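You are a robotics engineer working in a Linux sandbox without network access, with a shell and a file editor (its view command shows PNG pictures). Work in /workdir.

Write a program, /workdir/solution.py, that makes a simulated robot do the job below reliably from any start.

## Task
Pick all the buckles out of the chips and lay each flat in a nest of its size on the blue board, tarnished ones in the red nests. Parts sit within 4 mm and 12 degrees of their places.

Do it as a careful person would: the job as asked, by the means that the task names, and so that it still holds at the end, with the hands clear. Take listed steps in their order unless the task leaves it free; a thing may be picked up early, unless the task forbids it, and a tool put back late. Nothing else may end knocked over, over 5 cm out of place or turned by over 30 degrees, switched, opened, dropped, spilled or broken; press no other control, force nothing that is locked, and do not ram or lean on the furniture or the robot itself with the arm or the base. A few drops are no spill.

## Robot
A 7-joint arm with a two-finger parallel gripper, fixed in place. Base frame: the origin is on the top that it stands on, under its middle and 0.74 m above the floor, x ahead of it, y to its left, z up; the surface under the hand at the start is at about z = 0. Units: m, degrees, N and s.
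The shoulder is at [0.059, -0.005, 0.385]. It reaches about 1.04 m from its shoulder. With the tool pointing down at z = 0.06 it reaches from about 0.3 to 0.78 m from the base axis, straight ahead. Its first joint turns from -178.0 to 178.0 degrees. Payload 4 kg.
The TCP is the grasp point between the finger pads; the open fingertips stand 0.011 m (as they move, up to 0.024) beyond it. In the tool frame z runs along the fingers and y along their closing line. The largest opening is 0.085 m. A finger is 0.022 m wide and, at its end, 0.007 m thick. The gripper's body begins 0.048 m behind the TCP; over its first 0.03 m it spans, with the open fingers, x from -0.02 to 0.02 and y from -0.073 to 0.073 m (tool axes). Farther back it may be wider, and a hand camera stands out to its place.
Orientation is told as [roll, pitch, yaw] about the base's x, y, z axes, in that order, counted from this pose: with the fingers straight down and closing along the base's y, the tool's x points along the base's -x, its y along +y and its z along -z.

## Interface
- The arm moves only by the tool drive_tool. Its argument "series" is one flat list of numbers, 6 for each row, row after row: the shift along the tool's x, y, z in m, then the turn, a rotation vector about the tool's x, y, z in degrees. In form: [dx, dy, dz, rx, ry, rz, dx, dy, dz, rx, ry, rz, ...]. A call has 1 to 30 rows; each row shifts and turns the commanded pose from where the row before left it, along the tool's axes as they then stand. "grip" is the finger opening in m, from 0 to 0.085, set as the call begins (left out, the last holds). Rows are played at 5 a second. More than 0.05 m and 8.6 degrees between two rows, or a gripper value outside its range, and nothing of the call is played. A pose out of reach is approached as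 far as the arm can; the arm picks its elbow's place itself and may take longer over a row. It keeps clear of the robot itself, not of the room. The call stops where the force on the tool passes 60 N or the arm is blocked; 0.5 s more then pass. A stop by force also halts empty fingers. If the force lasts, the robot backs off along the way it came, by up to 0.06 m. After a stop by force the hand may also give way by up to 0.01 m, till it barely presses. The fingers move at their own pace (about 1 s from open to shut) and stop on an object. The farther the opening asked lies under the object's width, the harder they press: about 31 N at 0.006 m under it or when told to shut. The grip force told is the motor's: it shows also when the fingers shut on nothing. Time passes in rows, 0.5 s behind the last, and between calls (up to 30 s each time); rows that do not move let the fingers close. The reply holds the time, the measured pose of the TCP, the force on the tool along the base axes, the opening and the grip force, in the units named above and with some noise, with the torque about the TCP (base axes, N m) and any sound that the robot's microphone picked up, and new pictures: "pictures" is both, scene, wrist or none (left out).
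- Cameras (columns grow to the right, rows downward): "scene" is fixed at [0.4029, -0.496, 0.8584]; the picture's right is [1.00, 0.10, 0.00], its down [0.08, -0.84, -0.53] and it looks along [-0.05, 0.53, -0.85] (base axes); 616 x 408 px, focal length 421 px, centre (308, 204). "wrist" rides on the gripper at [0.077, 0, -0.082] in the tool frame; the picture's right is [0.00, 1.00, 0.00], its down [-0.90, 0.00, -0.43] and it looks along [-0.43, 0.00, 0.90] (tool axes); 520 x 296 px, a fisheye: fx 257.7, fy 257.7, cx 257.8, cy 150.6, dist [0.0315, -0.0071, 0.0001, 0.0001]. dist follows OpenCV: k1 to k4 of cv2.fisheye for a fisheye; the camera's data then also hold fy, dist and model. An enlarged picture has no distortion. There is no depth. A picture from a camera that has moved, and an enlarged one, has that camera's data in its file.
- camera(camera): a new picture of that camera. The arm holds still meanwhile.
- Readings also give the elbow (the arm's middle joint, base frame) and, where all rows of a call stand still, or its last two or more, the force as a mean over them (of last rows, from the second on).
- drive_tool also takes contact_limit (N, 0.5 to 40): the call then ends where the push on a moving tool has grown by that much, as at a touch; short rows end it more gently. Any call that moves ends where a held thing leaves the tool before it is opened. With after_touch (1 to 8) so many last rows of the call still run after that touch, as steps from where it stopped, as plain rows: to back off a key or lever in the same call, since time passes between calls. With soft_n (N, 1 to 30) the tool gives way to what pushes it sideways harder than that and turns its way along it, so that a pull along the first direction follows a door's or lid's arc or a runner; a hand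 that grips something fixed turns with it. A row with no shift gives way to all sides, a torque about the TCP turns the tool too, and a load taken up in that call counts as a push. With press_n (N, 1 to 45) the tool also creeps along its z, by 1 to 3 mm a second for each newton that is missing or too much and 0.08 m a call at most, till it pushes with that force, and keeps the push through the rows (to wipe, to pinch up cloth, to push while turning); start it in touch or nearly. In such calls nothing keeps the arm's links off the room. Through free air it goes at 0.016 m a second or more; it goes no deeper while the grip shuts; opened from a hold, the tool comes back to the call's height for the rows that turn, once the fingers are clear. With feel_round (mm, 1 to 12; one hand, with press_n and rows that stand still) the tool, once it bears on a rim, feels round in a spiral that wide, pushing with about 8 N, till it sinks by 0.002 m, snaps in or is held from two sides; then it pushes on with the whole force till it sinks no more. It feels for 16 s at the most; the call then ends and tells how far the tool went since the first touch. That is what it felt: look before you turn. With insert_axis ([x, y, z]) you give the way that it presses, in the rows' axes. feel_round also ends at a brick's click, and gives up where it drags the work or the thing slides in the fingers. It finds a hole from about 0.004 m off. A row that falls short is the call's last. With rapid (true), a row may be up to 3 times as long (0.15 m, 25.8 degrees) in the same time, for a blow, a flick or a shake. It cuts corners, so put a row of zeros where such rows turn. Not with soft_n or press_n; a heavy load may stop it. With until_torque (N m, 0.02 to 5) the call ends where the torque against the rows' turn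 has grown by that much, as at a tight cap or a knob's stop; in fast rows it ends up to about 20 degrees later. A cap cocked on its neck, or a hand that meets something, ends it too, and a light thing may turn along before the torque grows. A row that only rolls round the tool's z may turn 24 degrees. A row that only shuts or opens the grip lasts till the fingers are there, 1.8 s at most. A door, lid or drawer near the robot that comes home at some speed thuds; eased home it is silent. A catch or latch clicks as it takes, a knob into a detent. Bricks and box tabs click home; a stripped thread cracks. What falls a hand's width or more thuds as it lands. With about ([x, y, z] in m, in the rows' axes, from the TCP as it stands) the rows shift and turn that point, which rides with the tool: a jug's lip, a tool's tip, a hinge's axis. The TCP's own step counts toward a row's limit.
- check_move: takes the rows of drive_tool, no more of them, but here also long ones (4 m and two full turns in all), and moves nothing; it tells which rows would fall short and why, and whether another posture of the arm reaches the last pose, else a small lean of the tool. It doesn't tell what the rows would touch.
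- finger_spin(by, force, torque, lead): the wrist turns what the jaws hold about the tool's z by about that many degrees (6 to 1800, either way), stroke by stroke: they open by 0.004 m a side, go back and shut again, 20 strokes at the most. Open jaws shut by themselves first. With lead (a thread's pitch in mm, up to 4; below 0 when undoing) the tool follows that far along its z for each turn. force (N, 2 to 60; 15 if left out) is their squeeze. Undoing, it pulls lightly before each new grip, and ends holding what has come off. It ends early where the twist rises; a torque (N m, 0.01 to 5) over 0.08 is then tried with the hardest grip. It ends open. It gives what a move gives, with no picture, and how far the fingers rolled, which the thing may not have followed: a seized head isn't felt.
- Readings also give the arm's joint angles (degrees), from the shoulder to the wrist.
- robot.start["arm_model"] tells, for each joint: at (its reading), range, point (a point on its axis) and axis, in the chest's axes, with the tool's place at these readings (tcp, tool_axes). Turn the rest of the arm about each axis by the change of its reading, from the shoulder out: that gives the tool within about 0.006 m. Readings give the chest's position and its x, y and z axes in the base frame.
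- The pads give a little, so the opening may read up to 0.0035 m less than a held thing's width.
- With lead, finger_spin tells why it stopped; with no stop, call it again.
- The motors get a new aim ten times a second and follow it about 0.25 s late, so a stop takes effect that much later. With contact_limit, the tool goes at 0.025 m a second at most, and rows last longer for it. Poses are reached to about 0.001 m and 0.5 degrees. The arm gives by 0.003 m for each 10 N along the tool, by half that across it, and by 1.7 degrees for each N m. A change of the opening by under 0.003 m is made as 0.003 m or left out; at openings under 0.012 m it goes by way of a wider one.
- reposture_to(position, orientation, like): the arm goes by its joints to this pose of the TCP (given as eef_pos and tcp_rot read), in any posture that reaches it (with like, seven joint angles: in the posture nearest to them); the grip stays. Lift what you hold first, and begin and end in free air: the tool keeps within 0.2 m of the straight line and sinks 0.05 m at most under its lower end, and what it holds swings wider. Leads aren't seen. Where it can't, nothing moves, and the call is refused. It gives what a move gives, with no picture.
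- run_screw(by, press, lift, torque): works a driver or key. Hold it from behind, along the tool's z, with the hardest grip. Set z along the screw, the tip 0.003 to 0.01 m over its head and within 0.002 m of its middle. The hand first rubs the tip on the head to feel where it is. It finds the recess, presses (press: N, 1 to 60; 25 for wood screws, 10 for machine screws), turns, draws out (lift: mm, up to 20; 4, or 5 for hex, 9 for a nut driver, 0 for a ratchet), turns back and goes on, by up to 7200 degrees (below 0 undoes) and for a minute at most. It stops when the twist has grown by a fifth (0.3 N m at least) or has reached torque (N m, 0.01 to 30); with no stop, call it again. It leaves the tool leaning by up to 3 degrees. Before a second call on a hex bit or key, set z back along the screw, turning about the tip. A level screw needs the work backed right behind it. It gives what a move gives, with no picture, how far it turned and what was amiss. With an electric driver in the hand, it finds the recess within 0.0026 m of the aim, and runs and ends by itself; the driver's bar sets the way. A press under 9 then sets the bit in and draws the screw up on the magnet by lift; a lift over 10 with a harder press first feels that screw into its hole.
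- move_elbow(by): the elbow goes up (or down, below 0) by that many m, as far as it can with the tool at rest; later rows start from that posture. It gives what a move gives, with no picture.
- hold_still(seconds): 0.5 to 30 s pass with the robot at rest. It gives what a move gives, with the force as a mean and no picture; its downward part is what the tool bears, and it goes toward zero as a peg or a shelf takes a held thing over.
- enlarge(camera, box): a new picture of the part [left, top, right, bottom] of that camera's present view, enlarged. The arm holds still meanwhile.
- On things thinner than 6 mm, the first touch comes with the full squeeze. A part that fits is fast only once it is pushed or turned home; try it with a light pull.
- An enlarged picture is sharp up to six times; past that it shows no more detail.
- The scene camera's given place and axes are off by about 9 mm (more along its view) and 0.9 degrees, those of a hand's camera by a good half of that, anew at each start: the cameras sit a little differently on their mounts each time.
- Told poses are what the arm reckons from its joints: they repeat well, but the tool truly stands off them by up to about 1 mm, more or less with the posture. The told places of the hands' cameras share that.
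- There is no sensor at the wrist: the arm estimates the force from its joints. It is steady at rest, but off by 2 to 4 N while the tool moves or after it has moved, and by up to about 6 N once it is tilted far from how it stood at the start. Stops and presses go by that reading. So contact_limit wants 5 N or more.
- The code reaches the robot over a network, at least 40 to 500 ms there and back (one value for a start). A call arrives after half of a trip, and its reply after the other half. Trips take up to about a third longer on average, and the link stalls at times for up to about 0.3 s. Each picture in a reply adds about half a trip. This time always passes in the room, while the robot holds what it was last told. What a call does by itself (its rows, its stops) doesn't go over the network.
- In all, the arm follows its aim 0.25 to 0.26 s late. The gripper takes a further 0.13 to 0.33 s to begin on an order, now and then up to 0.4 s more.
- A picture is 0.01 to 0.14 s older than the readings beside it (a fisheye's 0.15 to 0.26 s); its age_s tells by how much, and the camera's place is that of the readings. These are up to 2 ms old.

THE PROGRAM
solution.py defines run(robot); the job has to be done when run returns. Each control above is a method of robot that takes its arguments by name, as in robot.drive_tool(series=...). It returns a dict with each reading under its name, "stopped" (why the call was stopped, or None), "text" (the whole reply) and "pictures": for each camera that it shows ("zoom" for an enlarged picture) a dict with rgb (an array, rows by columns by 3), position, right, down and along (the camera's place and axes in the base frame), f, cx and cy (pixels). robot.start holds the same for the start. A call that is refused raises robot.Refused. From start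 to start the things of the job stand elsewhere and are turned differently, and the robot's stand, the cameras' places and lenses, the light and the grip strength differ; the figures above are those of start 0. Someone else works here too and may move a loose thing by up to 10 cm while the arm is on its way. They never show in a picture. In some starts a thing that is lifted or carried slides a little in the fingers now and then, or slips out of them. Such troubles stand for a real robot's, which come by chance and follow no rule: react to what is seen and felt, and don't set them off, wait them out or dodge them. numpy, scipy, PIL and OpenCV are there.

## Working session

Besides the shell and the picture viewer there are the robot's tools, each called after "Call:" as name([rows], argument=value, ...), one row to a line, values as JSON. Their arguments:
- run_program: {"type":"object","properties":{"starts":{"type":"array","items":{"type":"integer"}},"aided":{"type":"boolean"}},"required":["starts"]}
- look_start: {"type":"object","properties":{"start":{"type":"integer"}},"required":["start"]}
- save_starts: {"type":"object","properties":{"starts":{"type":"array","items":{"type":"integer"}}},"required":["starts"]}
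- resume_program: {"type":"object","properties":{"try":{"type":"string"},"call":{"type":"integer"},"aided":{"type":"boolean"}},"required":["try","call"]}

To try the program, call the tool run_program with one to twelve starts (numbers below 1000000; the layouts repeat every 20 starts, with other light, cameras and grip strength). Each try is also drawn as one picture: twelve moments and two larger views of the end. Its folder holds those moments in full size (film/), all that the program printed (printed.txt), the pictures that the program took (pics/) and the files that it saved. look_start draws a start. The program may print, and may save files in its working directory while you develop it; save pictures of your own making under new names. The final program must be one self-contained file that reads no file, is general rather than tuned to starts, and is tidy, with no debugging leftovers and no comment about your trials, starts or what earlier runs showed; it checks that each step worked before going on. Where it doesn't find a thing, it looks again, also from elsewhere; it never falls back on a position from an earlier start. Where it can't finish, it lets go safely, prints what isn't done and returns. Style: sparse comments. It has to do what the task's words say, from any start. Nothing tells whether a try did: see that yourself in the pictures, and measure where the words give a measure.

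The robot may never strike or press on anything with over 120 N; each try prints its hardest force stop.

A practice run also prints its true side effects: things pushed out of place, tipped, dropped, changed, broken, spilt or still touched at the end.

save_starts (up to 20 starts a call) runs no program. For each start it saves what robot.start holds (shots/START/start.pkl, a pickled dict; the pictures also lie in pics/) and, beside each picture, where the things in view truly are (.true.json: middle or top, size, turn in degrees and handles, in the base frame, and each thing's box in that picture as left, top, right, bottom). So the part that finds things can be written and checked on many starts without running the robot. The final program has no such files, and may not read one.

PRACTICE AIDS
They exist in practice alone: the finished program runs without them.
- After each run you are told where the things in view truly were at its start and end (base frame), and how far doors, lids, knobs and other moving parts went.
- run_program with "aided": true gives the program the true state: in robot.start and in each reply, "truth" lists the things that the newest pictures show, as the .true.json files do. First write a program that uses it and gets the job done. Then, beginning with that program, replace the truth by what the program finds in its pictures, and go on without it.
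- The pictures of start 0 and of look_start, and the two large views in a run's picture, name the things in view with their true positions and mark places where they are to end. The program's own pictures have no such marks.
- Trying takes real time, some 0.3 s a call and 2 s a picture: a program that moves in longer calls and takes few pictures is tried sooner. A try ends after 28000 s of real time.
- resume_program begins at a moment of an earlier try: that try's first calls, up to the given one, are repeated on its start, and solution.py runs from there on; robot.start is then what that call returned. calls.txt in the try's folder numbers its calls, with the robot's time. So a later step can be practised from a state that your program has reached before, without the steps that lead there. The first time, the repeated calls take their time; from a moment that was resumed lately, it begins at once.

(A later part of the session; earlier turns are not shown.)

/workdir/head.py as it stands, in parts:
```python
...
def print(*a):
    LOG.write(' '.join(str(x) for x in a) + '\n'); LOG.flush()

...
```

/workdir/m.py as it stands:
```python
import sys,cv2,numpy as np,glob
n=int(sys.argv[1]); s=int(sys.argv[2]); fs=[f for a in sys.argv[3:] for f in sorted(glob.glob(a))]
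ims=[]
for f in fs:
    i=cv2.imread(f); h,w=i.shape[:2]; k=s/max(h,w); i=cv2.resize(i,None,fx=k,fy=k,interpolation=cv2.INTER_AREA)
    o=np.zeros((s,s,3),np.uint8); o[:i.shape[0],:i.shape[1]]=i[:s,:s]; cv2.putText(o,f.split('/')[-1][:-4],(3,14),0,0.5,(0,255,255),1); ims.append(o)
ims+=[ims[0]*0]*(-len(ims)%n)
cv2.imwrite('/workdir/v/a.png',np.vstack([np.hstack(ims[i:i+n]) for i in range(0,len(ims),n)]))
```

```bash
cd /workdir && sed -n 301,600p src/h_job.py; cat x_full.py lh.sh fp.py sub.py
```

```text
        arm = self.arm
        expected = arm.held.at(arm.pose @ arm.held.pose)
        view = arm.close_view(expected.pose.p + 0.012 * arm.pose.R[:, 2], 0.75 * SIZES[expected.size][1] + 0.016)
        seen = expected.refit([view], depth=0.001)
        if seen.score < 0.7:
            seen = max(seen, find_held(view, expected), key=lambda buckle: buckle.score)
        change = expected.pose.inverse() @ seen.pose  # DEV
        note('  held', seen, 'was', round(expected.judge([view]).score, 2), 'change', (change.p / MM).round(1), np.degrees(turn_vector(change.R)).round(1), truth(self, seen.pose.p))  # DEV
        if seen.score < 0.2:
            raise Setback('no buckle shows in the fingers')
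        if seen.score > max(0.3, expected.judge([view]).score + doubt):
            arm.held.pose = arm.pose.inverse() @ seen.pose
        return view

    def place(self, planned):
        """Lays the held buckle in a nest, or short of it, if the grip allows it."""
        arm, room = self.arm, self.room
        if planned:
            planned.tries += 1
            options = [best_placement_in(room, planned, arm.held.pose, arm.opening)]
        else:
            options = [Placement(room, nest, arm.held.pose, arm.opening) for nest in self.free_nests(arm.held.kind)]
            options = sorted((p for p in options if p.way and p.drop < HIGHEST_DROP), key=lambda p: p.cost)
        placement = arm.reach(((p.way[0], p.way[1:]), p) for p in options if p)
        if placement is None:
            return False
        nest, (free, far, near, _) = placement.nest, placement.way
        nest.tries += not planned
        note('  place', nest.kind, (nest.place[:2] / MM).round(), 'drop', round(placement.drop / MM, 1), 'short', placement.short)  # DEV
        rim = arm.held.pose(arm.held.shape.rim[::4])
        look = next((pose for pose in between(near, far, 0.005, 6) + [free]
                     if not hidden(pose(CAMERA.p), pose(rim), [BASE_PLATE]).any()), free)
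        arm.way_back = [far, free]
        arm.insist(arm.move_through([far, look], rest=2))
        view = self.check_hold(0)
        board = room.board.seen_in(view, room.board.pose(nest.place))
        note('  board off', ((room.board.pose.local(board(nest.place)) - nest.place) / MM).round(1))  # DEV
        placement = best_placement_in(room, nest, arm.held.pose, arm.opening)
        if placement is None or placement.drop > HIGHEST_DROP:
            arm.back_out()
            return False
        note('  final drop', round(placement.drop / MM, 1), 'short', placement.short, 'gap', round(min(room.body_gap(t, arm.opening + PLAY) for t in placement.way) / MM, 1))  # DEV
        correction = np.clip(board(nest.place) - room.board.pose(nest.place), -MM, MM)
        free, far, near, release = (pose.shifted(correction) for pose in placement.way)
        on_the_way = min(between(near, far, 0.005, 6), key=lambda pose: np.linalg.norm(pose.p - arm.pose.p))
        arm.way_back = [on_the_way, far, free]
        arm.insist(arm.move_through([on_the_way, near], 0.004, rest=1, contact_limit=10))
        arm.way_back = [near, far, free]
        arm.settle(near, 0.004, 0.3 * MM, contact_limit=8)
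        if placement.drop < placement.clear - 0.3 * MM:
            arm.move(release, 0.002, rest=2, contact_limit=8)
        note('  release off', ((arm.pose.p - release.p) / MM).round(1))  # DEV
        arm.held.expect(room.board.pose @ nest.seat, placement.short, placement.short)
        self.release(arm.held.pose)
        return True

    def release(self, pose):
        arm = self.arm
        self.loose.append(arm.held.at(pose))
        arm.held = None
        arm.grip(arm.opening + PLAY)
        arm.back_out()

    def set_down(self):
        """Lays the held buckle on the table, face up if it can be, and turned for the grip that it needs next."""
        arm, room, held = self.arm, self.room, self.arm.held
        nest = self.target(held.kind)
        next_grip = nest.grips[0][1] if nest else Grip(held.size, 90, 0, 0, SIZES[held.size][2] / 2)
        for side in (Pose(), FLIPPED):
            hold = held.pose @ side
            excess = np.clip(flat_lean(hold), -48, 62) - flat_lean(hold)
            if abs(excess) < 78:
                break
            next_grip = Grip(held.size, 90, 62, 0, SIZES[held.size][2] / 2)
        tipped = Pose(hold.p, about('y', -excess) @ hold.R)
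        options = []
        for (x, y), yaw in itertools.product(STATIONS, range(0, 360, 15)):
            lying = Pose(room.board.pose((x, y, SIZES[held.size][2] / 2)), about('z', yaw))
            tool, regrip = lying @ tipped.inverse(), lying @ next_grip.tool
            if (all(apart(other.pose.p, lying.p) > 0.07 for other in self.loose) and within_reach(tool)
                    and room.admits(regrip, next_grip.width + 0.03)):
                span = np.linalg.norm(wrist_of(regrip) - SHOULDER)
                cost = (abs(winding(tool) - arm.wound) / 150 + abs(winding(regrip) - winding(tool)) / 150
                        + abs(span - 0.45) / 0.1 + 5 * (not 25 < winding(regrip) < 345)
                        + 5 * (apart(arm.tip, lying.p) < 0.06))
                options.append((cost, len(options), lying, tool))
        hand = Hand.at(arm.opening + PLAY)
        for _, _, lying, tool in sorted(options)[:60:3]:
            points = np.vstack([tool(hand.soles), tool(held.pose(held.shape.rim)), tool(hand.body) - 0.005 * UP])
            tool = tool.shifted((room.rise(points) + 0.5 * MM) * UP)
            hover = tool.shifted(0.035 * UP)
            if room.admits(tool, arm.opening + PLAY) and arm.travel(hover, [tool]):
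                note('  set down', 'excess', round(excess), 'flat lean', round(flat_lean(hold)))  # DEV
                arm.way_back = [hover]
                arm.insist(arm.move(tool.shifted(0.006 * UP), 0.012))
                arm.move(tool, 0.002, rest=2, contact_limit=8)
                self.release(lying @ side)
                return
        raise Setback('no place to lay it down')

    def shove(self, buckle, nest, lying):
        """Pushes a buckle that lies short of its nest toward it with the shut fingers."""
        arm, room = self.arm, self.room
        if not (lying.p[1] > 1.5 * MM and abs(lying.p[0]) < 0.008 and abs(lying.yaw) < 30 and lying.tilt < 40
                and lying.p[2] > 1.5 * MM):
            return False
        seat, half = room.board.pose @ nest.seat, SIZES[nest.size][1] / 2
        steer = np.clip(half * np.radians(lying.yaw) + lying.p[0], -0.005, 0.005)
        contact, tail = lying((steer, half, 0)), lying(buckle.shape.rim)[:, 1].max()
        low = REST + SIZES[nest.size][2] + 0.5 * MM if tail > 0.0345 else OVER_WALL
        start = np.r_[seat((contact[0], tail + 0.005 + 0.5 * max(seat(contact)[2] - WALL_TOP, 0), 0))[:2], low]
        depths = [max(half + spare * MM, tail - 0.016) for spare in (-1.5, 0.5, 1.5, 2.5, 3.5)]
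        deepest, *ends = [np.r_[seat((steer, depth, 0))[:2], OVER_WALL] for depth in depths]
        way = arm.reach(((way[0], way[1:], 0), (*way[:-1], way[-1].shifted(deepest - end)))
                        for end in ends for way in itertools.islice(shove_ways(room, start, end), 0, 9, 3))
        if not way:
            return False
        free, far, above, first, last = way
        note('  shove', round(tail / MM, 1), 'to', round(depths[0] / MM, 1), 'low', round(low / MM, 1), 'lean', np.degrees(np.linalg.norm(lean_and_heading(free.R)[0])).round(), 'skew', round(wrap(lean_and_heading(free.R)[1] - seat.yaw - 90)), 'gap', round(room.body_gap(last, 0) / MM, 1))  # DEV
        buckle.expect(seat, max(depths[0] - half, 0), lying.p[1])
        buckle.shoves, buckle.tries = buckle.shoves + 1, buckle.tries - 1
        arm.way_back = [far, free]
        arm.insist(arm.move_through([far, above], rest=1))
        arm.way_back = [above, far, free]
        arm.skim(first, last)
        arm.back_out()
        return True

    # -------- keeping order

    def put_back(self):
        """Lets go of whatever the fingers hold low over a free part of the tray."""
        arm, tray = self.arm, self.room.tray.pose
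        spots = [tray((x, y, CHIP_TOP)) for x in np.linspace(-0.11, 0.11, 5) for y in (-0.07, 0, 0.07)]
        spots.sort(key=lambda spot: (any(apart(spot, b.pose.p) < 0.06 for b in self.loose), apart(spot, arm.tip)))
        below = arm.held.pose(arm.held.shape.rim)[:, 2].max() if arm.held else 0
        for spot, turn_by in itertools.product(spots[:4], (0, 90, -90)):
            height = max(below, fingertip(arm.opening)) + 0.01
            if arm.travel(Pose(spot + height * UP, aimed(lean_and_heading(arm.pose.R)[1] + turn_by))):
                break
        held, arm.held = arm.held, None
        if held:
            held.clean = False
            self.loose.append(held.at((arm.pose @ held.pose).at_height(CHIP_TOP)))
        arm.grip(arm.opening + 0.02)
        arm.move(arm.pose.shifted(0.03 * UP))

    def return_chip(self, chip, twist):
        """Takes a chip off the table with a light grip, since a hard one shoots it away."""
        arm, room = self.arm, self.room
        near = stray_chips(arm.look_at(chip.p, 0.16, 0.045), chip.p, 0.035, self.loose)
        for chip, turn_by in itertools.product(sorted(near, key=lambda c: apart(c.p, chip.p))[:1], (0, 180, 90, 270)):
            tool = Pose(chip.at_height(fingertip(0.01) + 1.2 * MM).p, aimed(chip.yaw + twist + turn_by))
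            hover = tool.shifted(0.03 * UP)
            if (room.rise(tool(Hand.at(0.03).tips)) < 0 and room.admits(tool, 0.03) and 15 < winding(tool) < 345
                    and arm.travel(hover, [tool], 0.03)):
                arm.way_back = [hover]
                arm.move(tool, 0.005, rest=2, contact_limit=10)
                for opening in np.arange(0.0186, 0.002, -0.0032):
                    arm.grip(opening)
                    if arm.reply['grip_force'] > 2.5:
                        break
                note('  chip', (chip.p / MM).round(), 'asked', round(opening / MM, 1), 'width', round(arm.opening / MM, 1), arm.reply['grip_force'])  # DEV
                arm.back_out()
                note('  lifted', round(arm.opening / MM, 1), arm.reply['grip_force'])  # DEV
                if arm.reply['grip_force'] > 1:
                    self.put_back()
                return

    def tidy(self):
        """Puts chips that came along with a buckle back in the tray; tells whether none is left."""
        self.littered = False
        for x in (0.33, 0.52):
            centre = self.room.board.pose((x, -0.25, 0))
            for twist in (0, 0, 90, 45) * 3:
                chips = [chip for chip in stray_chips(self.arm.look_at(centre, 0.32, 0.15), centre, 0.14, self.loose)
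                         if all(apart(chip.p, buckle.pose.p) > 0.05 for buckle in self.loose)]
                note('TIDY', [(c.p / MM).round() for c in chips])  # DEV
                if not chips:
                    break
                for chip in chips:
                    self.attempt(self.return_chip, chip, twist)
            else:
                return False
        return True

    def recover(self):
        """Gets the hand empty and into free air."""
        arm = self.arm
        place, lost = arm.tip, arm.lost
        if lost:
            arm.held = None
        arm.way_back, way = [], arm.way_back
        if way:
            arm.move_through(way, 0.006, contact_limit=15)
        if arm.held:
            self.put_back()
        elif lost:
            self.scan_round(place)

    def attempt(self, step, *arguments):
        try:
            if self.arm.flipped:
                self.arm.straighten()
            return step(*arguments)
        except Setback as setback:
            note('SETBACK', str(setback)[:100])  # DEV
        for _ in range(3):
            try:
                return self.recover()
            except Setback as setback:
                note('SETBACK again', str(setback)[:100])  # DEV

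    def work(self):
        while self.open_nests():
            buckles = [buckle for buckle in self.loose if buckle.tries < MOST_TRIES and not self.has_to_wait(buckle)]
            if not buckles or self.steps > MOST_STEPS:
                return
            self.steps += 1
            buckle = min(buckles, key=lambda b: (b.tries // 6, self.room.tray.holds(b.pose.p), b.misses,
                                                 KINDS.index(b.kind), -b.score))
            if self.littered and not self.on_table(buckle):
                self.attempt(self.tidy)
            note('HANDLE', buckle, 'open', len(self.open_nests()))  # DEV
            self.attempt(self.handle, buckle)

    def recheck(self):
        """Looks at every seated buckle once more."""
        self.loose = [buckle for buckle in self.loose if not self.room.tray.holds(buckle.pose.p)]
        for nest in self.room.board.nests:
            buckle, nest.buckle = nest.buckle, None
            buckle.tries = 0
            self.loose.append(buckle)
            self.attempt(self.handle, buckle)
        self.work()

    def retire(self):
        arm = self.arm
        if arm.held:
            arm.held = None
            arm.grip(arm.opening + PLAY)
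        heading = lean_and_heading(arm.pose.R)[1]
        if not any(arm.travel(Pose(self.room.tray.pose((0, -0.05, 0.25)), aimed(heading + turn_by)), grip=WIDE_OPEN)
                   for turn_by in (0, 90, -90)):
            arm.move(arm.pose.shifted(0.05 * UP), contact_limit=10)

    def run(self):
        try:
            self.find_kit()
        except Setback as setback:
            print(f'Nothing was done: {setback}.')
            return
        for round_number in range(6):
            if any(self.free_nests(kind) for kind in KINDS):
                self.attempt(self.look_for_buckles, round_number)
            self.work()
            if not self.open_nests():
                self.recheck()
            if not self.open_nests():
                break
        tidy = self.attempt(self.tidy)
        self.attempt(self.retire)
        if self.open_nests():
            print('Not done: no buckle is seated in these nests:', ', '.join(nest.kind for nest in self.open_nests()))
        if not tidy:
            print('Not done: chips may still lie on the table.')


def run(robot):
    Job(robot).run()
LIMIT = 4500
#!/bin/bash
# lh.sh run from to [pattern]: key events
awk -v a=${2:-0} -v b=${3:-99999} '$1+0>=a && $1+0<=b' runs/$1/log.txt | grep "${4:-SETBACK\|  place \|shove\|by nest\|KEEP\|STRAIGHT\|final drop}" | sed 's/ tilt / t /g; s/ yaw / y /g; s/  */ /g; s/tarnished/tarn/g; s/ c 0.00//g; s/ b -\?0.0[0-2]//g; s/stopped in row/row/; s/\[ /[/g; s/ \]/]/g; s/\(\.[0-9][0-9][0-9]\)[0-9]*/\1/g; s/\. / /g; s/\.\]/]/g' | cut -c1-${W:-125}
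import json,glob,numpy as np,sys,re
from core import *
def find(run,t0,t1):
    """pictures taken between these real times of the log"""
    out=[]; L=[l for l in open(f'/workdir/runs/{run}/log.txt') if '    at [' in l and t0<=int(l.split()[0])<=t1]
    cams=[]
    for l in L:
        n=[float(x) for x in re.findall(r'-?\d+\.?\d*(?:e-?\d+)?',l.split(' at ')[1])[:6]]
        cams.append(Pose(n[:3],Rotation.from_euler('xyz',n[3:],degrees=True).as_matrix()@DOWN)(CAMERA.p))
    for f in sorted(glob.glob(f'/workdir/runs/{run}/pics/*_zoom.json'),key=lambda f:int(f.split('/')[-1].split('_')[0])):
        p=np.array(json.load(open(f))['position'])
        if min(np.linalg.norm(p-c) for c in cams)<0.0015: out.append(f[9:-5])
    return out
if __name__=='__main__': print(*find(sys.argv[1],int(sys.argv[2]),int(sys.argv[3])))
def sub(f,a,b,n=1):
    f='/workdir/src/'+{'a':'a_geometry','b':'b_robot','c':'c_view','d':'d_kit','e':'e_buckle','f':'f_arm','g':'g_grip','h':'h_job'}[f]+'.py'
    s=open(f).read(); assert a in s,(f,a); open(f,'w').write(s.replace(a,b,n))
```

```bash
cd /workdir && ls runs | tail -12; for s in 80 81 82 83 86 89 96 97; do echo "== $s"; tail -1 runs/020_start$s/log.txt | cut -c1-60; grep -c HANDLE runs/020_start$s/log.txt; grep SETBACK runs/020_start$s/log.txt | cut -c6-50 | sort | uniq -c | sort -rn | head -6; cat runs/020_start$s/printed.txt; done; nproc
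```

```text
019_start93
019_start95
019_start96
019_start97
020_start80
020_start81
020_start82
020_start83
020_start86
020_start89
020_start96
020_start97
== 80
3088     at [ 0.4086 -0.0945  0.2503] [0.4, 0.3, 69.7] h 85 
81
     15 SETBACK the fingers missed
     15 SETBACK no grip in reach
      1 SETBACK the buckle has moved
      1 SETBACK stopped in row 3: the held thing left
Not done: no buckle is seated in these nests: small, tarnished
== 81
2687     at [ 0.4774 -0.0919  0.2501] [-0.3, 0.2, 85.4] h 98
57
      2 SETBACK the fingers missed
Not done: no buckle is seated in these nests: small
== 82
2643     at [0.3729 0.0118 0.2496] [-0.1, 0.4, 50.3] h 48 q 
48
      3 SETBACK the fingers missed
      2 SETBACK stopped in row 5: the held thing left
== 83
2502     at [0.4559 0.2211 0.2504] [0.2, 0.2, 130.0] h 101 q
66
     16 SETBACK no grip in reach
      2 SETBACK stopped in row 5: the held thing left
      1 SETBACK stopped in row 9: the held thing left
Not done: no buckle is seated in these nests: small
== 86
3863     at [0.4522 0.2206 0.25  ] [0.0, -0.1, 129.4] h 100 
91
     35 SETBACK the fingers missed
     16 SETBACK no grip in reach
      1 SETBACK stopped in row 9: the held thing left
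      1 SETBACK stopped in row 12: the held thing lef
      1 SETBACK stopped in row 10: the held thing lef
Not done: no buckle is seated in these nests: small, tarnished, medium
== 89
3381     at [ 0.4076 -0.0916  0.2498] [0.0, 0.4, 69.6] h 84 
73
Not done: no buckle is seated in these nests: small
== 96
2491     at [0.4543 0.2206 0.2503] [0.1, 0.1, 61.7] h 32 q [
49
      1 SETBACK the fingers missed
Not done: chips may still lie on the table.
== 97
3929     at [ 0.4054 -0.0955  0.2498] [0.1, 0.3, 137.9] h 15
129
     36 SETBACK the fingers missed
     29 SETBACK no grip in reach
      6 SETBACK the buckle has moved
      2 SETBACK stopped in row 3: the held thing left
      1 SETBACK stopped in row 8: the held thing left
      1 SETBACK stopped in row 6: the held thing left
Not done: no buckle is seated in these nests: small, tarnished, tarnished
2
```

```bash
cd /workdir && W=150 ./lh.sh 020_start96 0 99999 'TIDY\|chip \|lifted' | tail -40
```

```text
2423 TIDY [array([459., 120., 4])]
2429 TIDY [array([459., 120., 4])]
2436 TIDY [array([460., 120., 4])]
2441 TIDY [array([460., 120., 4])]
2447 TIDY [array([460., 120., 4])]
2453 TIDY [array([460., 120., 4])]
2459 TIDY [array([460., 119., 4])]
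2464 TIDY [array([459., 120., 4])]
2471 TIDY [array([460., 120., 4])]
2476 TIDY [array([459., 120., 4])]
2481 TIDY [array([460., 120., 4])]
2487 TIDY [array([460., 120., 4])]
```

```bash
cd /workdir && grep -n "tray" runs/020_start96/log.txt | head; python3 m.py 3 500 $(python3 fp.py 020_start96 2420 2432 | tr ' ' '\n' | head -3 | sed 's/$/.png/')
```

```text
1:   0 tray 0.9 [0.466 0.27  0.   ] 0
6:  23 tray 1.1 [0.454 0.274 0.   ] 0
31:  79 tray aligned [0.454 0.271 0.   ] 0.0
```

View /workdir/v/a.png

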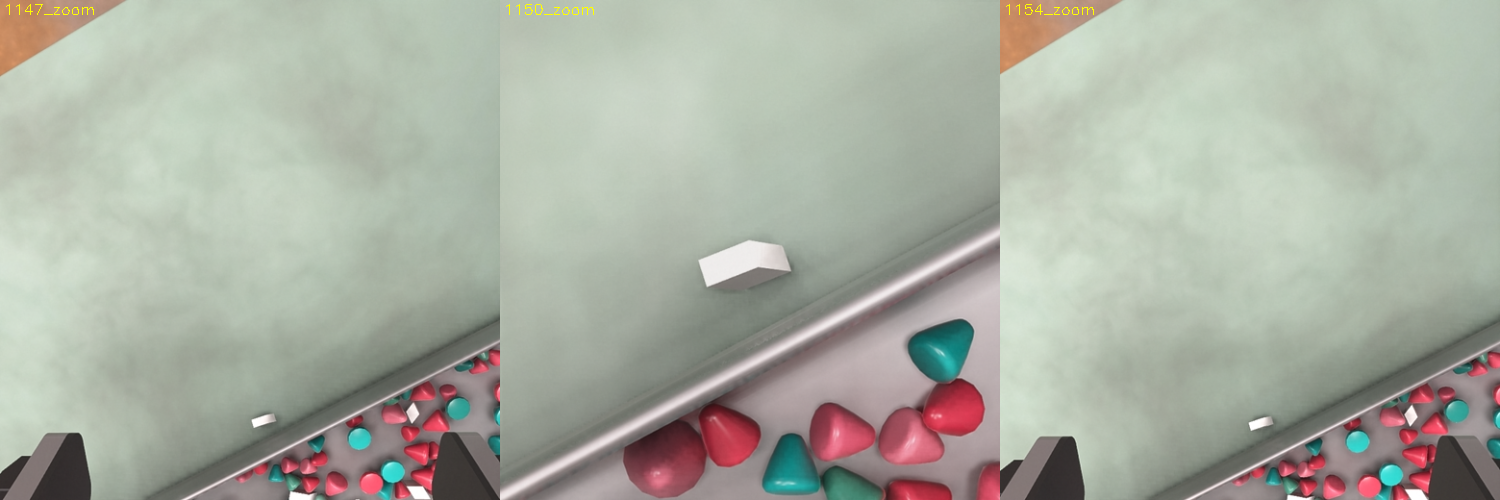

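```bash
cd /workdir && W=150 ./lh.sh 020_start97 0 99999 'SETBACK\|HANDLE\|shove\|by nest' | awk '{k=$2" "$3" "$4; if(k!=p) print; p=k}' | sed -n 1,400p | grep -v "^ *[0-9]* HANDLE" | awk '{k=$2" "$3" "$4" "$5; if(k==p){n++} else {if(n)print "  x"n+1; n=0; print}; p=k}' | cut -c1-140 | tail -50
```

```text
2425 by nest [-108 -94] [-0.3 4.8 5.4] -16.8 13.1 | TRUE [-1.3 5 4] y -17 t 12 z [0.018, 0.029]
2428 shove 22.5 to 15.0 low 24.9 lean 63.0 skew 12 gap 4.6
2452 by nest [-108 -94] [-2.7 5.1 5.3] -16.2 13.1 | TRUE [-1.3 5 4] y -16 t 12 z [0.018, 0.029]
2454 shove 22.7 to 15.0 low 24.9 lean 63.0 skew 12 gap 5.2
2478 by nest [-108 -94] [-0.4 4.6 5.5] -18.2 13.8 | TRUE [-0.6 4.3 4] y -19 t 13 z [0.018, 0.029]
2481 shove 22.3 to 15.0 low 24.9 lean 63.0 skew 12 gap 4.6
2502 by nest [-108 -94] [-0.6 4.9 5.2] -16.9 13.0 | TRUE [-1.3 5 4] y -17 t 12 z [0.018, 0.029]
2504 shove 22.5 to 15.0 low 24.9 lean 63.0 skew 12 gap 4.6
2526 by nest [-108 -94] [0 4.1 3.6] -13.9 12.2 | TRUE [-1.3 5 4] y -16 t 12 z [0.018, 0.029]
2528 shove 21.6 to 15.0 low 24.9 lean 65.0 skew 12 gap 5.4
2552 by nest [-108 -94] [-0.7 4.9 5.5] -17.4 13.1 | TRUE [-1.3 5 4] y -18 t 12 z [0.018, 0.029]
2552 SETBACK no grip in reach
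2573 SETBACK the buckle has moved
2620 SETBACK the fingers missed
2768 by nest [-36 -94] [-0.1 22.2 6.2] -1.1 1.1 | TRUE [-0.1 26.5 6] y 0 t 1 z [0.024, 0.028]
2779 shove 38.8 to 22.8 low 22.5 lean 61.0 skew -45 gap 4.7
2809 by nest [-36 -94] [-2.2 8.2 6.6] 1.2 13.0 | TRUE [0 9.6 4] y 0 t 14 z [0.018, 0.03]
2817 shove 24.8 to 15.0 low 24.9 lean 65.0 skew -48 gap 3.7
2832 SETBACK row 1 steps farther than a row can; nothing moved
2866 SETBACK row 8: the held thing left the tool; the commanded pose is now the measured one
2964 SETBACK the fingers missed
  x6
3066 by nest [-108 -94] [-0.6 4.9 5.3] -17.6 12.9 | TRUE [-1.3 5 4] y -18 t 12 z [0.018, 0.029]
3066 SETBACK no grip in reach
3068 by nest [-108 -94] [-0.6 4.9 5.3] -17.5 12.9 | TRUE [-1.3 5 4] y -18 t 12 z [0.018, 0.029]
3068 SETBACK no grip in reach
3073 by nest [-108 -94] [-0.8 2.8 6] -17.0 12.6 | TRUE [-1.3 5 4] y -18 t 12 z [0.018, 0.029]
3073 SETBACK no grip in reach
3075 by nest [-108 -94] [-0.4 3.9 6.8] -16.5 12.8 | TRUE [-1.3 5 4] y -18 t 12 z [0.018, 0.029]
3075 SETBACK no grip in reach
3077 by nest [-108 -94] [-0.8 3 6.2] -17.1 12.6 | TRUE [-1.3 5 4] y -18 t 12 z [0.018, 0.029]
3077 SETBACK no grip in reach
3079 by nest [-108 -94] [-1.1 3.3 6.3] -16.8 12.6 | TRUE [-1.3 5 4] y -18 t 12 z [0.018, 0.029]
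3079 SETBACK no grip in reach
3082 by nest [-36 -94] [2.3 -1.7 2.3] -0.2 0.5 | TRUE [0.8 0.4 0] y 0 t 0 z [0.018, 0.022]
3105 SETBACK the fingers missed
  x6
3201 by nest [-108 -94] [-0.9 5.6 5.9] -16.8 12.6 | TRUE [-1.3 5 4] y -18 t 12 z [0.018, 0.029]
3201 SETBACK no grip in reach
3203 by nest [-108 -94] [-0.6 4.8 5.4] -17.7 12.6 | TRUE [-1.3 5 4] y -18 t 12 z [0.018, 0.029]
3203 SETBACK no grip in reach
3206 by nest [-108 -94] [-0.6 5.1 5.7] -17.2 13.0 | TRUE [-1.3 5 4] y -18 t 12 z [0.018, 0.029]
3206 SETBACK no grip in reach
3208 by nest [-108 -94] [-0.7 5.5 5.6] -16.7 12.9 | TRUE [-1.3 5 4] y -18 t 12 z [0.018, 0.029]
3208 SETBACK no grip in reach
3236 SETBACK the fingers missed
  x4
3339 SETBACK no grip in reach
  x16
3652 SETBACK the fingers missed
```

```bash
cd /workdir && W=150 ./lh.sh 020_start97 2230 2430 'SETBACK\|shove\|by nest\|stroke\|  place' | cut -c1-140; awk '$1>=2817 && $1<=2833' runs/020_start97/log.txt | cut -c1-190
```

```text
2335 SETBACK no grip in reach
2345 by nest [-108 -94] [0.1 26.2 5.8] -0.3 0.7 | TRUE [0.7 27 6] y 0 t 0 z [0.024, 0.028]
2354 shove 42.8 to 26.8 low 22.5 lean 63.0 skew 12 gap 11.0
2359 stroke 22.5 to 23.2 left 6.9 F 1.3 stop
2362 stroke 24.9 to 24.9 left 5.5 F 1.0 stop
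2367 stroke 24.6 to 24.9 left 0.5 F 2.3 
2371 by nest [-108 -94] [1.9 10.5 4] -9.2 14.1 | TRUE [0.8 11.4 4] y -9 t 14 z [0.018, 0.03]
2374 shove 27.7 to 15.0 low 24.9 lean 66.0 skew 12 gap 4.1
2377 stroke 25.0 to 25.4 left 17.3 F 1.0 stop
2383 stroke 25.8 to 25.4 left 5.5 F 2.7 stop
2387 stroke 26.0 to 26.8 left 4.3 F 3.6 stop
2392 stroke 26.2 to 26.2 left 4.5 F 2.5 stop
2398 by nest [-108 -94] [0.1 4.5 3.7] -14.1 12.4 | TRUE [-1.3 5 4] y -14 t 12 z [0.018, 0.029]
2400 shove 22.0 to 15.0 low 24.9 lean 65.0 skew 12 gap 5.4
2407 stroke 25.7 to 22.8 left 6.8 F 0.7 stop
2411 stroke 26.2 to 26.1 left 4.8 F 3.3 stop
2416 stroke 27.1 to 26.5 left 4.6 F 2.3 stop
2420 stroke 27.9 to 27.3 left 4.3 F 3.0 stop
2425 by nest [-108 -94] [-0.3 4.8 5.4] -16.8 13.1 | TRUE [-1.3 5 4] y -17 t 12 z [0.018, 0.029]
2428 shove 22.5 to 15.0 low 24.9 lean 63.0 skew 12 gap 4.6
2817     at [0.1595 0.1878 0.0741] [-0.1, 65.3, -3.3] h 332 q [ 16  73 -12 105 -17  64 167] F [-0.9, 2.3, -2.0] w 0.0 22.3 e [ 0.5 -0.1 -0. ]  
2817   shove 24.8 to 15.0 low 24.9 lean 65.0 skew -48 gap 3.7
2818     at [0.1224 0.1898 0.0474] [0.5, 64.8, -2.7] h 330 q [ 12  78 -19 109 -10  54 161] F [1.9, 1.4, -1.4] w 0.0 22.6 e [-0.4 -0.2  0.2]  
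2819     at [0.1229 0.1906 0.0451] [-0.1, 65.2, -3.2] h 330 q [ 10  80 -23 108  -6  54 156] F [0.6, 2.9, -3.3] w 0.0 22.7 e [ 0.1  0.6 -0.1]  
2820     at [0.1225 0.1891 0.0449] [-0.1, 65.2, -3.3] h 330 q [  9  80 -23 108  -6  54 156] F [0.0, 3.0, -2.5] w 0.0 22.6 e [-0.3 -0.9 -0.3]  
2821     at [0.123  0.1908 0.0459] [-0.4, 64.7, -3.5] h 330 q [ 10  80 -23 108  -6  54 156] F [0.7, 3.0, -2.6] w 0.0 23.3 e [0.2 0.8 0.7]  
2823     at [0.1151 0.1781 0.0447] [0.7, 64.6, -3.0] h 331 q [  6  80 -24 111  -2  51 154] F [1.0, 3.7, -2.2] w 0.0 22.7 e [-0.3 -2.2 -0.6] stopped in row 12: the force on the tool changed b
2823     stroke 25.6 to 24.4 left 3.9 F 3.6 stop
2824     at [0.1162 0.1801 0.0464] [0.6, 64.6, -3.0] h 331 q [  6  80 -25 110  -2  51 154] F [0.7, 2.6, -4.4] w 0.0 22.4 e [-0.7 -0.4  0.2]  
2824     at [0.1181 0.1811 0.0464] [0.0, 65.1, -3.1] h 331 q [  7  80 -25 109  -2  53 153] F [-0.1, 1.7, -1.7] w 0.0 22.4 e [ 0.6 -0.2 -0. ]  
2825     at [0.1176 0.182  0.0461] [0.0, 65.0, -3.0] h 331 q [  7  80 -25 109  -2  52 153] F [1.3, 2.0, -1.8] w 0.0 23.1 e [ 0.1  0.7 -0.3]  
2826     at [0.118  0.1809 0.0463] [0.1, 65.0, -3.6] h 331 q [  6  81 -25 110  -2  52 153] F [-0.5, 3.3, -2.1] w 0.0 22.8 e [ 0.5 -0.4 -0.1]  
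2827     at [0.1115 0.1757 0.046 ] [0.1, 65.1, -3.0] h 331 q [  6  81 -25 111  -2  51 154] F [-0.6, 3.6, -0.3] w 0.0 22.5 e [-0.4  0.1  0.6]  
2827     stroke 26.0 to 25.7 left 0.0 F 2.5 
2828     at [0.113  0.1778 0.0469] [0.1, 65.0, -3.0] h 331 q [  7  80 -25 110  -2  52 153] F [1.0, 3.2, -2.5] w 0.0 22.4 e [-0.3 -0.3 -0.6]  
2829     at [0.1591 0.1883 0.0744] [0.0, 64.9, -3.1] h 332 q [  6  76 -26 105  -3  61 152] F [1.3, 3.8, -3.2] w 0.0 22.1 e [0.1 0.4 0.3]  
2829 HANDLE <small [ 84.2 157.3  20. ] yaw -45.2 tilt 0.0 s 0.47 c 0.00 b -0.20> open 4
2831     at [0.1646 0.196  0.0959] [-34.0, 48.2, -39.2] h 306 q [ 16  65 -20 109  -8  59 131] F [-1.2, 2.2, -1.9] w 0.0649 0.1 e [ 0.1 -0.2  0.1]  
2832     at [0.1705 0.2036 0.1168] [-43.4, 26.2, -54.2] h 280 q [ 28  56 -12 110 -13  59 109] F [-0.4, 2.5, -2.3] w 0.0853 0.1 e [ 0.6 -0.5 -0.3]  
2832 SETBACK row 1 steps farther than a row can; nothing moved
2832 HANDLE <tarnished [327.4  11.4  16.6] yaw 170.3 tilt 1.4 s 0.55 c 0.12 b 0.11> open 4
```

```bash
cd /workdir && cat > sh.py <<'E'
import re,glob,sys
for f in sorted(sum([glob.glob(f'runs/{p}*/log.txt') for p in sys.argv[1:]],[])):
    last=None; sh=None; st=[]
    for l in open(f):
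        if 'by nest' in l and 'TRUE' in l:
            nest=re.findall(r'-?\d+\.?\d*',l.split('by nest')[1].split(']')[0])
            m=re.findall(r'-?\d+\.?\d*',l.split('by nest')[1].split(']',1)[1].split('|')[0])
            t=re.findall(r'-?\d+\.?\d*',l.split('TRUE')[1])
            cur=(nest,[float(x) for x in m],[float(x) for x in t[:5]])
            if sh and last and last[0]==nest:
                print(f[5:-8].replace('_start',':'),int(float(nest[0])),'skew',sh,'| saw x%.1f yaw%.0f'%(last[1][0],last[1][3]),'| x%.1f y%.1f yaw%.0f'%(last[2][0],last[2][1],last[2][3]),'-> x%.1f y%.1f yaw%.0f t%.0f'%(cur[2][0],cur[2][1],cur[2][3],cur[2][4]),len(st))
            last=cur; sh=None; st=[]
        elif '  shove ' in l and 'skew' in l: sh=l.split('skew')[1].split()[0]
        elif 'stroke' in l: st.append(l)
E
python3 sh.py 016 017 018 019 020 | awk '{split($0,a,"->"); print}' | grep -v "y[345]\.[0-9] yaw-1[4-9] ->" | cut -c1-110; python3 -c "import mujoco"
```

```text
017:56 -108 skew 0 | saw x1.0 yaw0 | x1.8 y29.9 yaw1 -> x0.8 y28.9 yaw-0 t1 0
017:56 -108 skew 0 | saw x2.3 yaw-2 | x0.8 y28.9 yaw-0 -> x0.8 y28.9 yaw1 t1 0
017:56 -108 skew 0 | saw x1.9 yaw-1 | x0.8 y28.9 yaw1 -> x-0.2 y28.9 yaw-2 t1 0
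017:56 -108 skew 0 | saw x0.5 yaw-3 | x-0.2 y28.9 yaw-2 -> x-0.2 y28.9 yaw-0 t1 0
017:56 -108 skew 0 | saw x1.5 yaw-1 | x-0.2 y28.9 yaw-0 -> x-0.2 y28.9 yaw-0 t1 0
017:56 -108 skew 0 | saw x1.4 yaw-2 | x-0.2 y28.9 yaw-0 -> x-0.2 y28.9 yaw-0 t1 0
017:56 -108 skew 0 | saw x1.6 yaw-2 | x-0.2 y28.9 yaw-0 -> x-0.2 y27.9 yaw2 t1 0
017:56 -108 skew 0 | saw x1.2 yaw0 | x-0.2 y27.9 yaw2 -> x-0.2 y11.9 yaw-1 t14 0
017:56 -36 skew 0 | saw x0.4 yaw-0 | x0.7 y44.7 yaw-0 -> x1.6 y30.7 yaw1 t2 0
017:56 -36 skew 15 | saw x0.2 yaw1 | x1.6 y30.7 yaw1 -> x1.6 y25.7 yaw-1 t1 0
017:56 -36 skew 15 | saw x3.7 yaw0 | x1.6 y25.7 yaw-1 -> x0.6 y11.7 yaw-4 t14 0
017:57 -108 skew 10 | saw x0.4 yaw0 | x0.2 y26.5 yaw0 -> x-0.5 y11.6 yaw-2 t14 0
017:57 -108 skew 15 | saw x0.2 yaw-1 | x-0.5 y11.6 yaw-2 -> x0.3 y1.0 yaw-3 t0 0
017:57 -36 skew -45 | saw x-1.2 yaw-1 | x-1.3 y22.4 yaw0 -> x0.9 y9.0 yaw7 t13 0
017:57 -36 skew -45 | saw x-0.1 yaw6 | x0.9 y9.0 yaw7 -> x0.2 y4.0 yaw5 t12 0
017:57 -36 skew -45 | saw x-1.0 yaw4 | x0.2 y4.0 yaw5 -> x0.2 y4.0 yaw5 t12 0
017:57 -36 skew -45 | saw x-1.1 yaw4 | x0.2 y4.0 yaw5 -> x0.2 y4.0 yaw5 t12 0
017:57 -36 skew -45 | saw x-0.0 yaw4 | x0.2 y4.0 yaw5 -> x0.2 y4.0 yaw5 t12 0
017:57 -36 skew -45 | saw x-0.1 yaw4 | x0.2 y4.0 yaw5 -> x0.2 y4.0 yaw5 t12 0
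017:57 -36 skew -45 | saw x-0.3 yaw4 | x0.2 y4.0 yaw5 -> x0.2 y4.0 yaw5 t12 0
017:57 -36 skew -45 | saw x0.1 yaw4 | x0.2 y4.0 yaw5 -> x0.2 y4.0 yaw5 t12 0
017:60 -108 skew 20 | saw x0.4 yaw-0 | x0.2 y28.5 yaw-0 -> x0.2 y25.7 yaw2 t0 0
017:60 -108 skew 20 | saw x-0.1 yaw1 | x0.2 y25.7 yaw2 -> x-0.5 y27.8 yaw-0 t2 0
017:60 -108 skew 15 | saw x-1.7 yaw0 | x-0.5 y27.8 yaw-0 -> x0.9 y20.7 yaw-1 t3 0
017:60 -108 skew 20 | saw x0.7 yaw-1 | x0.9 y20.7 yaw-1 -> x0.9 y6.6 yaw-3 t13 0
017:60 -108 skew 20 | saw x0.2 yaw-3 | x0.9 y6.6 yaw-3 -> x0.1 y-1.2 yaw1 t0 0
017:60 -36 skew -45 | saw x1.8 yaw-2 | x0.2 y25.4 yaw-2 -> x0.1 y14.1 yaw-0 t16 0
017:60 -36 skew -45 | saw x1.5 yaw-1 | x0.1 y14.1 yaw-0 -> x-0.6 y2.1 yaw-0 t12 0
017:60 -36 skew -45 | saw x1.8 yaw-1 | x-0.6 y2.1 yaw-0 -> x-0.6 y2.1 yaw-0 t12 0
017:60 -36 skew -45 | saw x1.9 yaw-2 | x-0.6 y2.1 yaw-0 -> x0.1 y-1.5 yaw-0 t0 0
017:63 -108 skew 0 | saw x1.1 yaw-0 | x-0.2 y28.9 yaw0 -> x-0.2 y27.9 yaw0 t1 0
017:63 -108 skew 0 | saw x0.1 yaw0 | x-0.2 y27.9 yaw0 -> x-0.2 y12.9 yaw0 t15 0
017:63 -108 skew 0 | saw x3.8 yaw-1 | x-0.2 y12.9 yaw0 -> x1.8 y1.9 yaw-6 t12 0
017:63 -108 skew 0 | saw x0.7 yaw-1 | x0.8 y26.9 yaw0 -> x0.8 y26.9 yaw0 t11 0
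017:63 -108 skew 0 | saw x1.7 yaw-1 | x0.8 y26.9 yaw0 -> x0.8 y27.9 yaw1 t11 0
017:63 -108 skew 0 | saw x1.4 yaw-0 | x0.8 y27.9 yaw1 -> x1.8 y27.9 yaw0 t11 0
017:63 -108 skew 0 | saw x2.4 yaw-1 | x1.8 y27.9 yaw0 -> x0.8 y26.9 yaw1 t1 0
017:63 -108 skew 0 | saw x1.6 yaw-1 | x0.8 y26.9 yaw1 -> x0.8 y11.9 yaw-1 t5 0
017:63 -108 skew 0 | saw x1.7 yaw-1 | x0.8 y11.9 yaw-1 -> x0.8 y-0.1 yaw0 t0 0
017:63 -108 skew 0 | saw x0.4 yaw1 | x0.8 y-0.1 yaw0 -> x0.8 y-0.1 yaw0 t0 0
017:63 -36 skew 15 | saw x0.4 yaw-0 | x0.6 y44.0 yaw0 -> x1.6 y31.0 yaw0 t2 0
017:63 -36 skew 15 | saw x2.0 yaw-1 | x1.6 y31.0 yaw0 -> x-0.4 y23.0 yaw-1 t2 0
017:63 -36 skew 15 | saw x2.5 yaw-0 | x-0.4 y23.0 yaw-1 -> x-0.4 y7.0 yaw-5 t13 0
017:63 -36 skew 15 | saw x0.2 yaw-4 | x-0.4 y7.0 yaw-5 -> x-0.4 y4.0 yaw-4 t12 0
017:63 -36 skew 15 | saw x4.8 yaw-2 | x-0.4 y4.0 yaw-4 -> x-0.4 y4.0 yaw-4 t12 0
017:63 -36 skew 15 | saw x4.1 yaw-4 | x-0.4 y4.0 yaw-4 -> x-0.4 y4.0 yaw-4 t12 0
017:63 -36 skew 15 | saw x-0.9 yaw-4 | x-0.4 y4.0 yaw-4 -> x0.6 y3.0 yaw-4 t12 0
017:63 -36 skew 15 | saw x-1.0 yaw-4 | x0.6 y3.0 yaw-4 -> x0.6 y3.0 yaw-4 t12 0
017:63 -36 skew 15 | saw x2.0 yaw-4 | x0.6 y3.0 yaw-4 -> x0.6 y3.0 yaw-4 t12 0
017:63 -36 skew 10 | saw x-2.0 yaw2 | x0.6 y3.0 yaw-4 -> x0.6 y0.0 yaw0 t0 0
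017:63 -108 skew 0 | saw x1.8 yaw-1 | x0.8 y-0.1 yaw0 -> x0.8 y-0.1 yaw0 t0 0
017:69 -108 skew 5 | saw x0.1 yaw0 | x0.7 y28.7 yaw-0 -> x0.7 y14.6 yaw-0 t17 0
017:69 -108 skew 20 | saw x0.2 yaw-0 | x0.7 y14.6 yaw-0 -> x0.6 y3.3 yaw-3 t12 0
017:69 -108 skew 15 | saw x-0.1 yaw-2 | x0.6 y3.3 yaw-3 -> x0.6 y3.3 yaw-3 t12 0
017:69 -108 skew 15 | saw x-0.5 yaw-2 | x0.6 y3.3 yaw-3 -> x0.6 y3.3 yaw-3 t12 0
017:69 -108 skew 15 | saw x-0.5 yaw-2 | x0.6 y3.3 yaw-3 -> x0.6 y3.3 yaw-3 t12 0
017:69 -108 skew 15 | saw x-0.5 yaw-2 | x0.6 y3.3 yaw-3 -> x0.6 y3.3 yaw-3 t12 0
017:69 -108 skew 15 | saw x-0.5 yaw-2 | x0.6 y3.3 yaw-3 -> x0.6 y3.3 yaw-3 t12 0
017:69 -108 skew 15 | saw x-0.4 yaw-2 | x0.6 y3.3 yaw-3 -> x0.6 y3.3 yaw-3 t12 0
017:69 -36 skew -45 | saw x1.0 yaw-2 | x0.6 y23.0 yaw-1 -> x-0.1 y11.0 yaw-0 t14 0
017:69 -36 skew -45 | saw x1.6 yaw-1 | x-0.1 y11.0 yaw-0 -> x-0.1 y3.9 yaw-0 t12 0
017:69 -36 skew -45 | saw x-0.1 yaw-2 | x-0.1 y3.9 yaw-0 -> x-0.1 y3.9 yaw-0 t12 0
017:69 -36 skew -45 | saw x1.8 yaw-2 | x-0.1 y3.9 yaw-0 -> x-0.1 y3.9 yaw-0 t12 0
017:69 -36 skew -45 | saw x1.4 yaw-2 | x-0.1 y3.9 yaw-0 -> x-0.1 y3.9 yaw-0 t12 0
017:69 -36 skew -45 | saw x1.4 yaw-2 | x-0.1 y3.9 yaw-0 -> x-0.1 y3.9 yaw-0 t12 0
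017:69 -36 skew -45 | saw x1.7 yaw-2 | x-0.1 y3.9 yaw-0 -> x-0.1 y3.9 yaw-0 t12 0
017:69 -36 skew -45 | saw x-0.3 yaw-2 | x-0.1 y3.9 yaw-0 -> x-0.1 y3.9 yaw-0 t12 0
017:69 -36 skew -45 | saw x2.6 yaw-2 | x-0.1 y3.9 yaw-0 -> x-0.1 y3.9 yaw-0 t12 0
017:69 -36 skew -45 | saw x0.2 yaw-0 | x-0.1 y3.9 yaw-0 -> x-0.1 y3.9 yaw-0 t12 0
017:69 -36 skew -45 | saw x0.2 yaw-0 | x-0.1 y3.9 yaw-0 -> x-0.1 y3.9 yaw-0 t12 0
017:69 -36 skew -45 | saw x-4.8 yaw-0 | x-0.1 y3.9 yaw-0 -> x-0.1 y3.9 yaw-0 t12 0
017:69 -36 skew -45 | saw x-5.2 yaw-0 | x-0.1 y3.9 yaw-0 -> x-0.1 y3.9 yaw-0 t12 0
017:69 -36 skew -45 | saw x-5.6 yaw-0 | x-0.1 y3.9 yaw-0 -> x-0.1 y3.9 yaw-0 t12 0
017:69 -36 skew -45 | saw x0.3 yaw-0 | x-0.1 y3.9 yaw-0 -> x-0.1 y3.9 yaw-0 t12 0
017:69 -36 skew -45 | saw x0.3 yaw-0 | x-0.1 y3.9 yaw-0 -> x-0.1 y3.9 yaw-0 t12 0
020:80 -108 skew 18 | saw x-0.2 yaw2 | x-0.1 y28.8 yaw1 -> x-0.2 y27.4 yaw-0 t1 4
020:80 -108 skew 18 | saw x-0.2 yaw-0 | x-0.2 y27.4 yaw-0 -> x0.5 y14.0 yaw-3 t15 4
020:80 -108 skew 18 | saw x0.8 yaw-3 | x0.5 y14.0 yaw-3 -> x-2.4 y4.1 yaw-17 t13 4
020:80 -36 skew -45 | saw x2.4 yaw-0 | x-0.9 y29.1 yaw-0 -> x-1.6 y27.0 yaw-1 t1 4
020:80 -36 skew -45 | saw x1.5 yaw-1 | x-1.6 y27.0 yaw-1 -> x-1.0 y13.6 yaw-0 t15 2
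020:80 -36 skew -45 | saw x1.9 yaw-1 | x-1.0 y13.6 yaw-0 -> x-0.4 y-1.3 yaw-0 t0 1
020:83 -108 skew 0 | saw x-0.1 yaw0 | x-0.3 y29.5 yaw-0 -> x-0.3 y25.5 yaw-1 t1 4
020:83 -108 skew 0 | saw x1.1 yaw-2 | x-0.3 y25.5 yaw-1 -> x-0.3 y9.5 yaw-1 t14 2
020:83 -108 skew 0 | saw x1.2 yaw-2 | x-0.3 y9.5 yaw-1 -> x-0.3 y-0.5 yaw-0 t0 2
020:86 -108 skew 0 | saw x0.1 yaw-1 | x0.9 y27.6 yaw0 -> x-0.1 y25.6 yaw0 t0 4
020:86 -108 skew 0 | saw x0.2 yaw-1 | x-0.1 y25.6 yaw0 -> x-0.1 y9.6 yaw0 t14 2
020:86 -108 skew 0 | saw x-0.0 yaw-1 | x-0.1 y9.6 yaw0 -> x-0.0 y0.6 yaw0 t0 1
020:89 -108 skew 9 | saw x-0.0 yaw0 | x0.9 y25.5 yaw1 -> x0.2 y10.7 yaw-1 t14 3
020:89 -108 skew 12 | saw x-0.5 yaw-1 | x0.2 y10.7 yaw-1 -> x1.0 y-1.4 yaw0 t0 1
020:96 -108 skew 0 | saw x0.6 yaw-1 | x0.3 y27.1 yaw-0 -> x-0.7 y11.1 yaw-1 t14 2
020:96 -108 skew 0 | saw x0.8 yaw-2 | x-0.7 y11.1 yaw-1 -> x0.3 y0.1 yaw-0 t0 2
020:96 -36 skew 12 | saw x-0.1 yaw-0 | x0.2 y40.1 yaw-0 -> x-0.9 y26.1 yaw-1 t0 1
020:96 -36 skew 12 | saw x-0.7 yaw-1 | x-0.9 y26.1 yaw-1 -> x-0.9 y10.1 yaw-2 t14 2
020:96 -36 skew 12 | saw x0.2 yaw-1 | x-0.9 y10.1 yaw-2 -> x0.1 y-0.9 yaw-0 t0 3
020:97 -108 skew 12 | saw x0.1 yaw-0 | x0.7 y27.0 yaw0 -> x0.8 y11.4 yaw-9 t14 3
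020:97 -108 skew 12 | saw x1.9 yaw-9 | x0.8 y11.4 yaw-9 -> x-1.3 y5.0 yaw-14 t12 4
020:97 -36 skew -45 | saw x-0.1 yaw-1 | x-0.1 y26.5 yaw0 -> x0.0 y9.6 yaw0 t14 3
```

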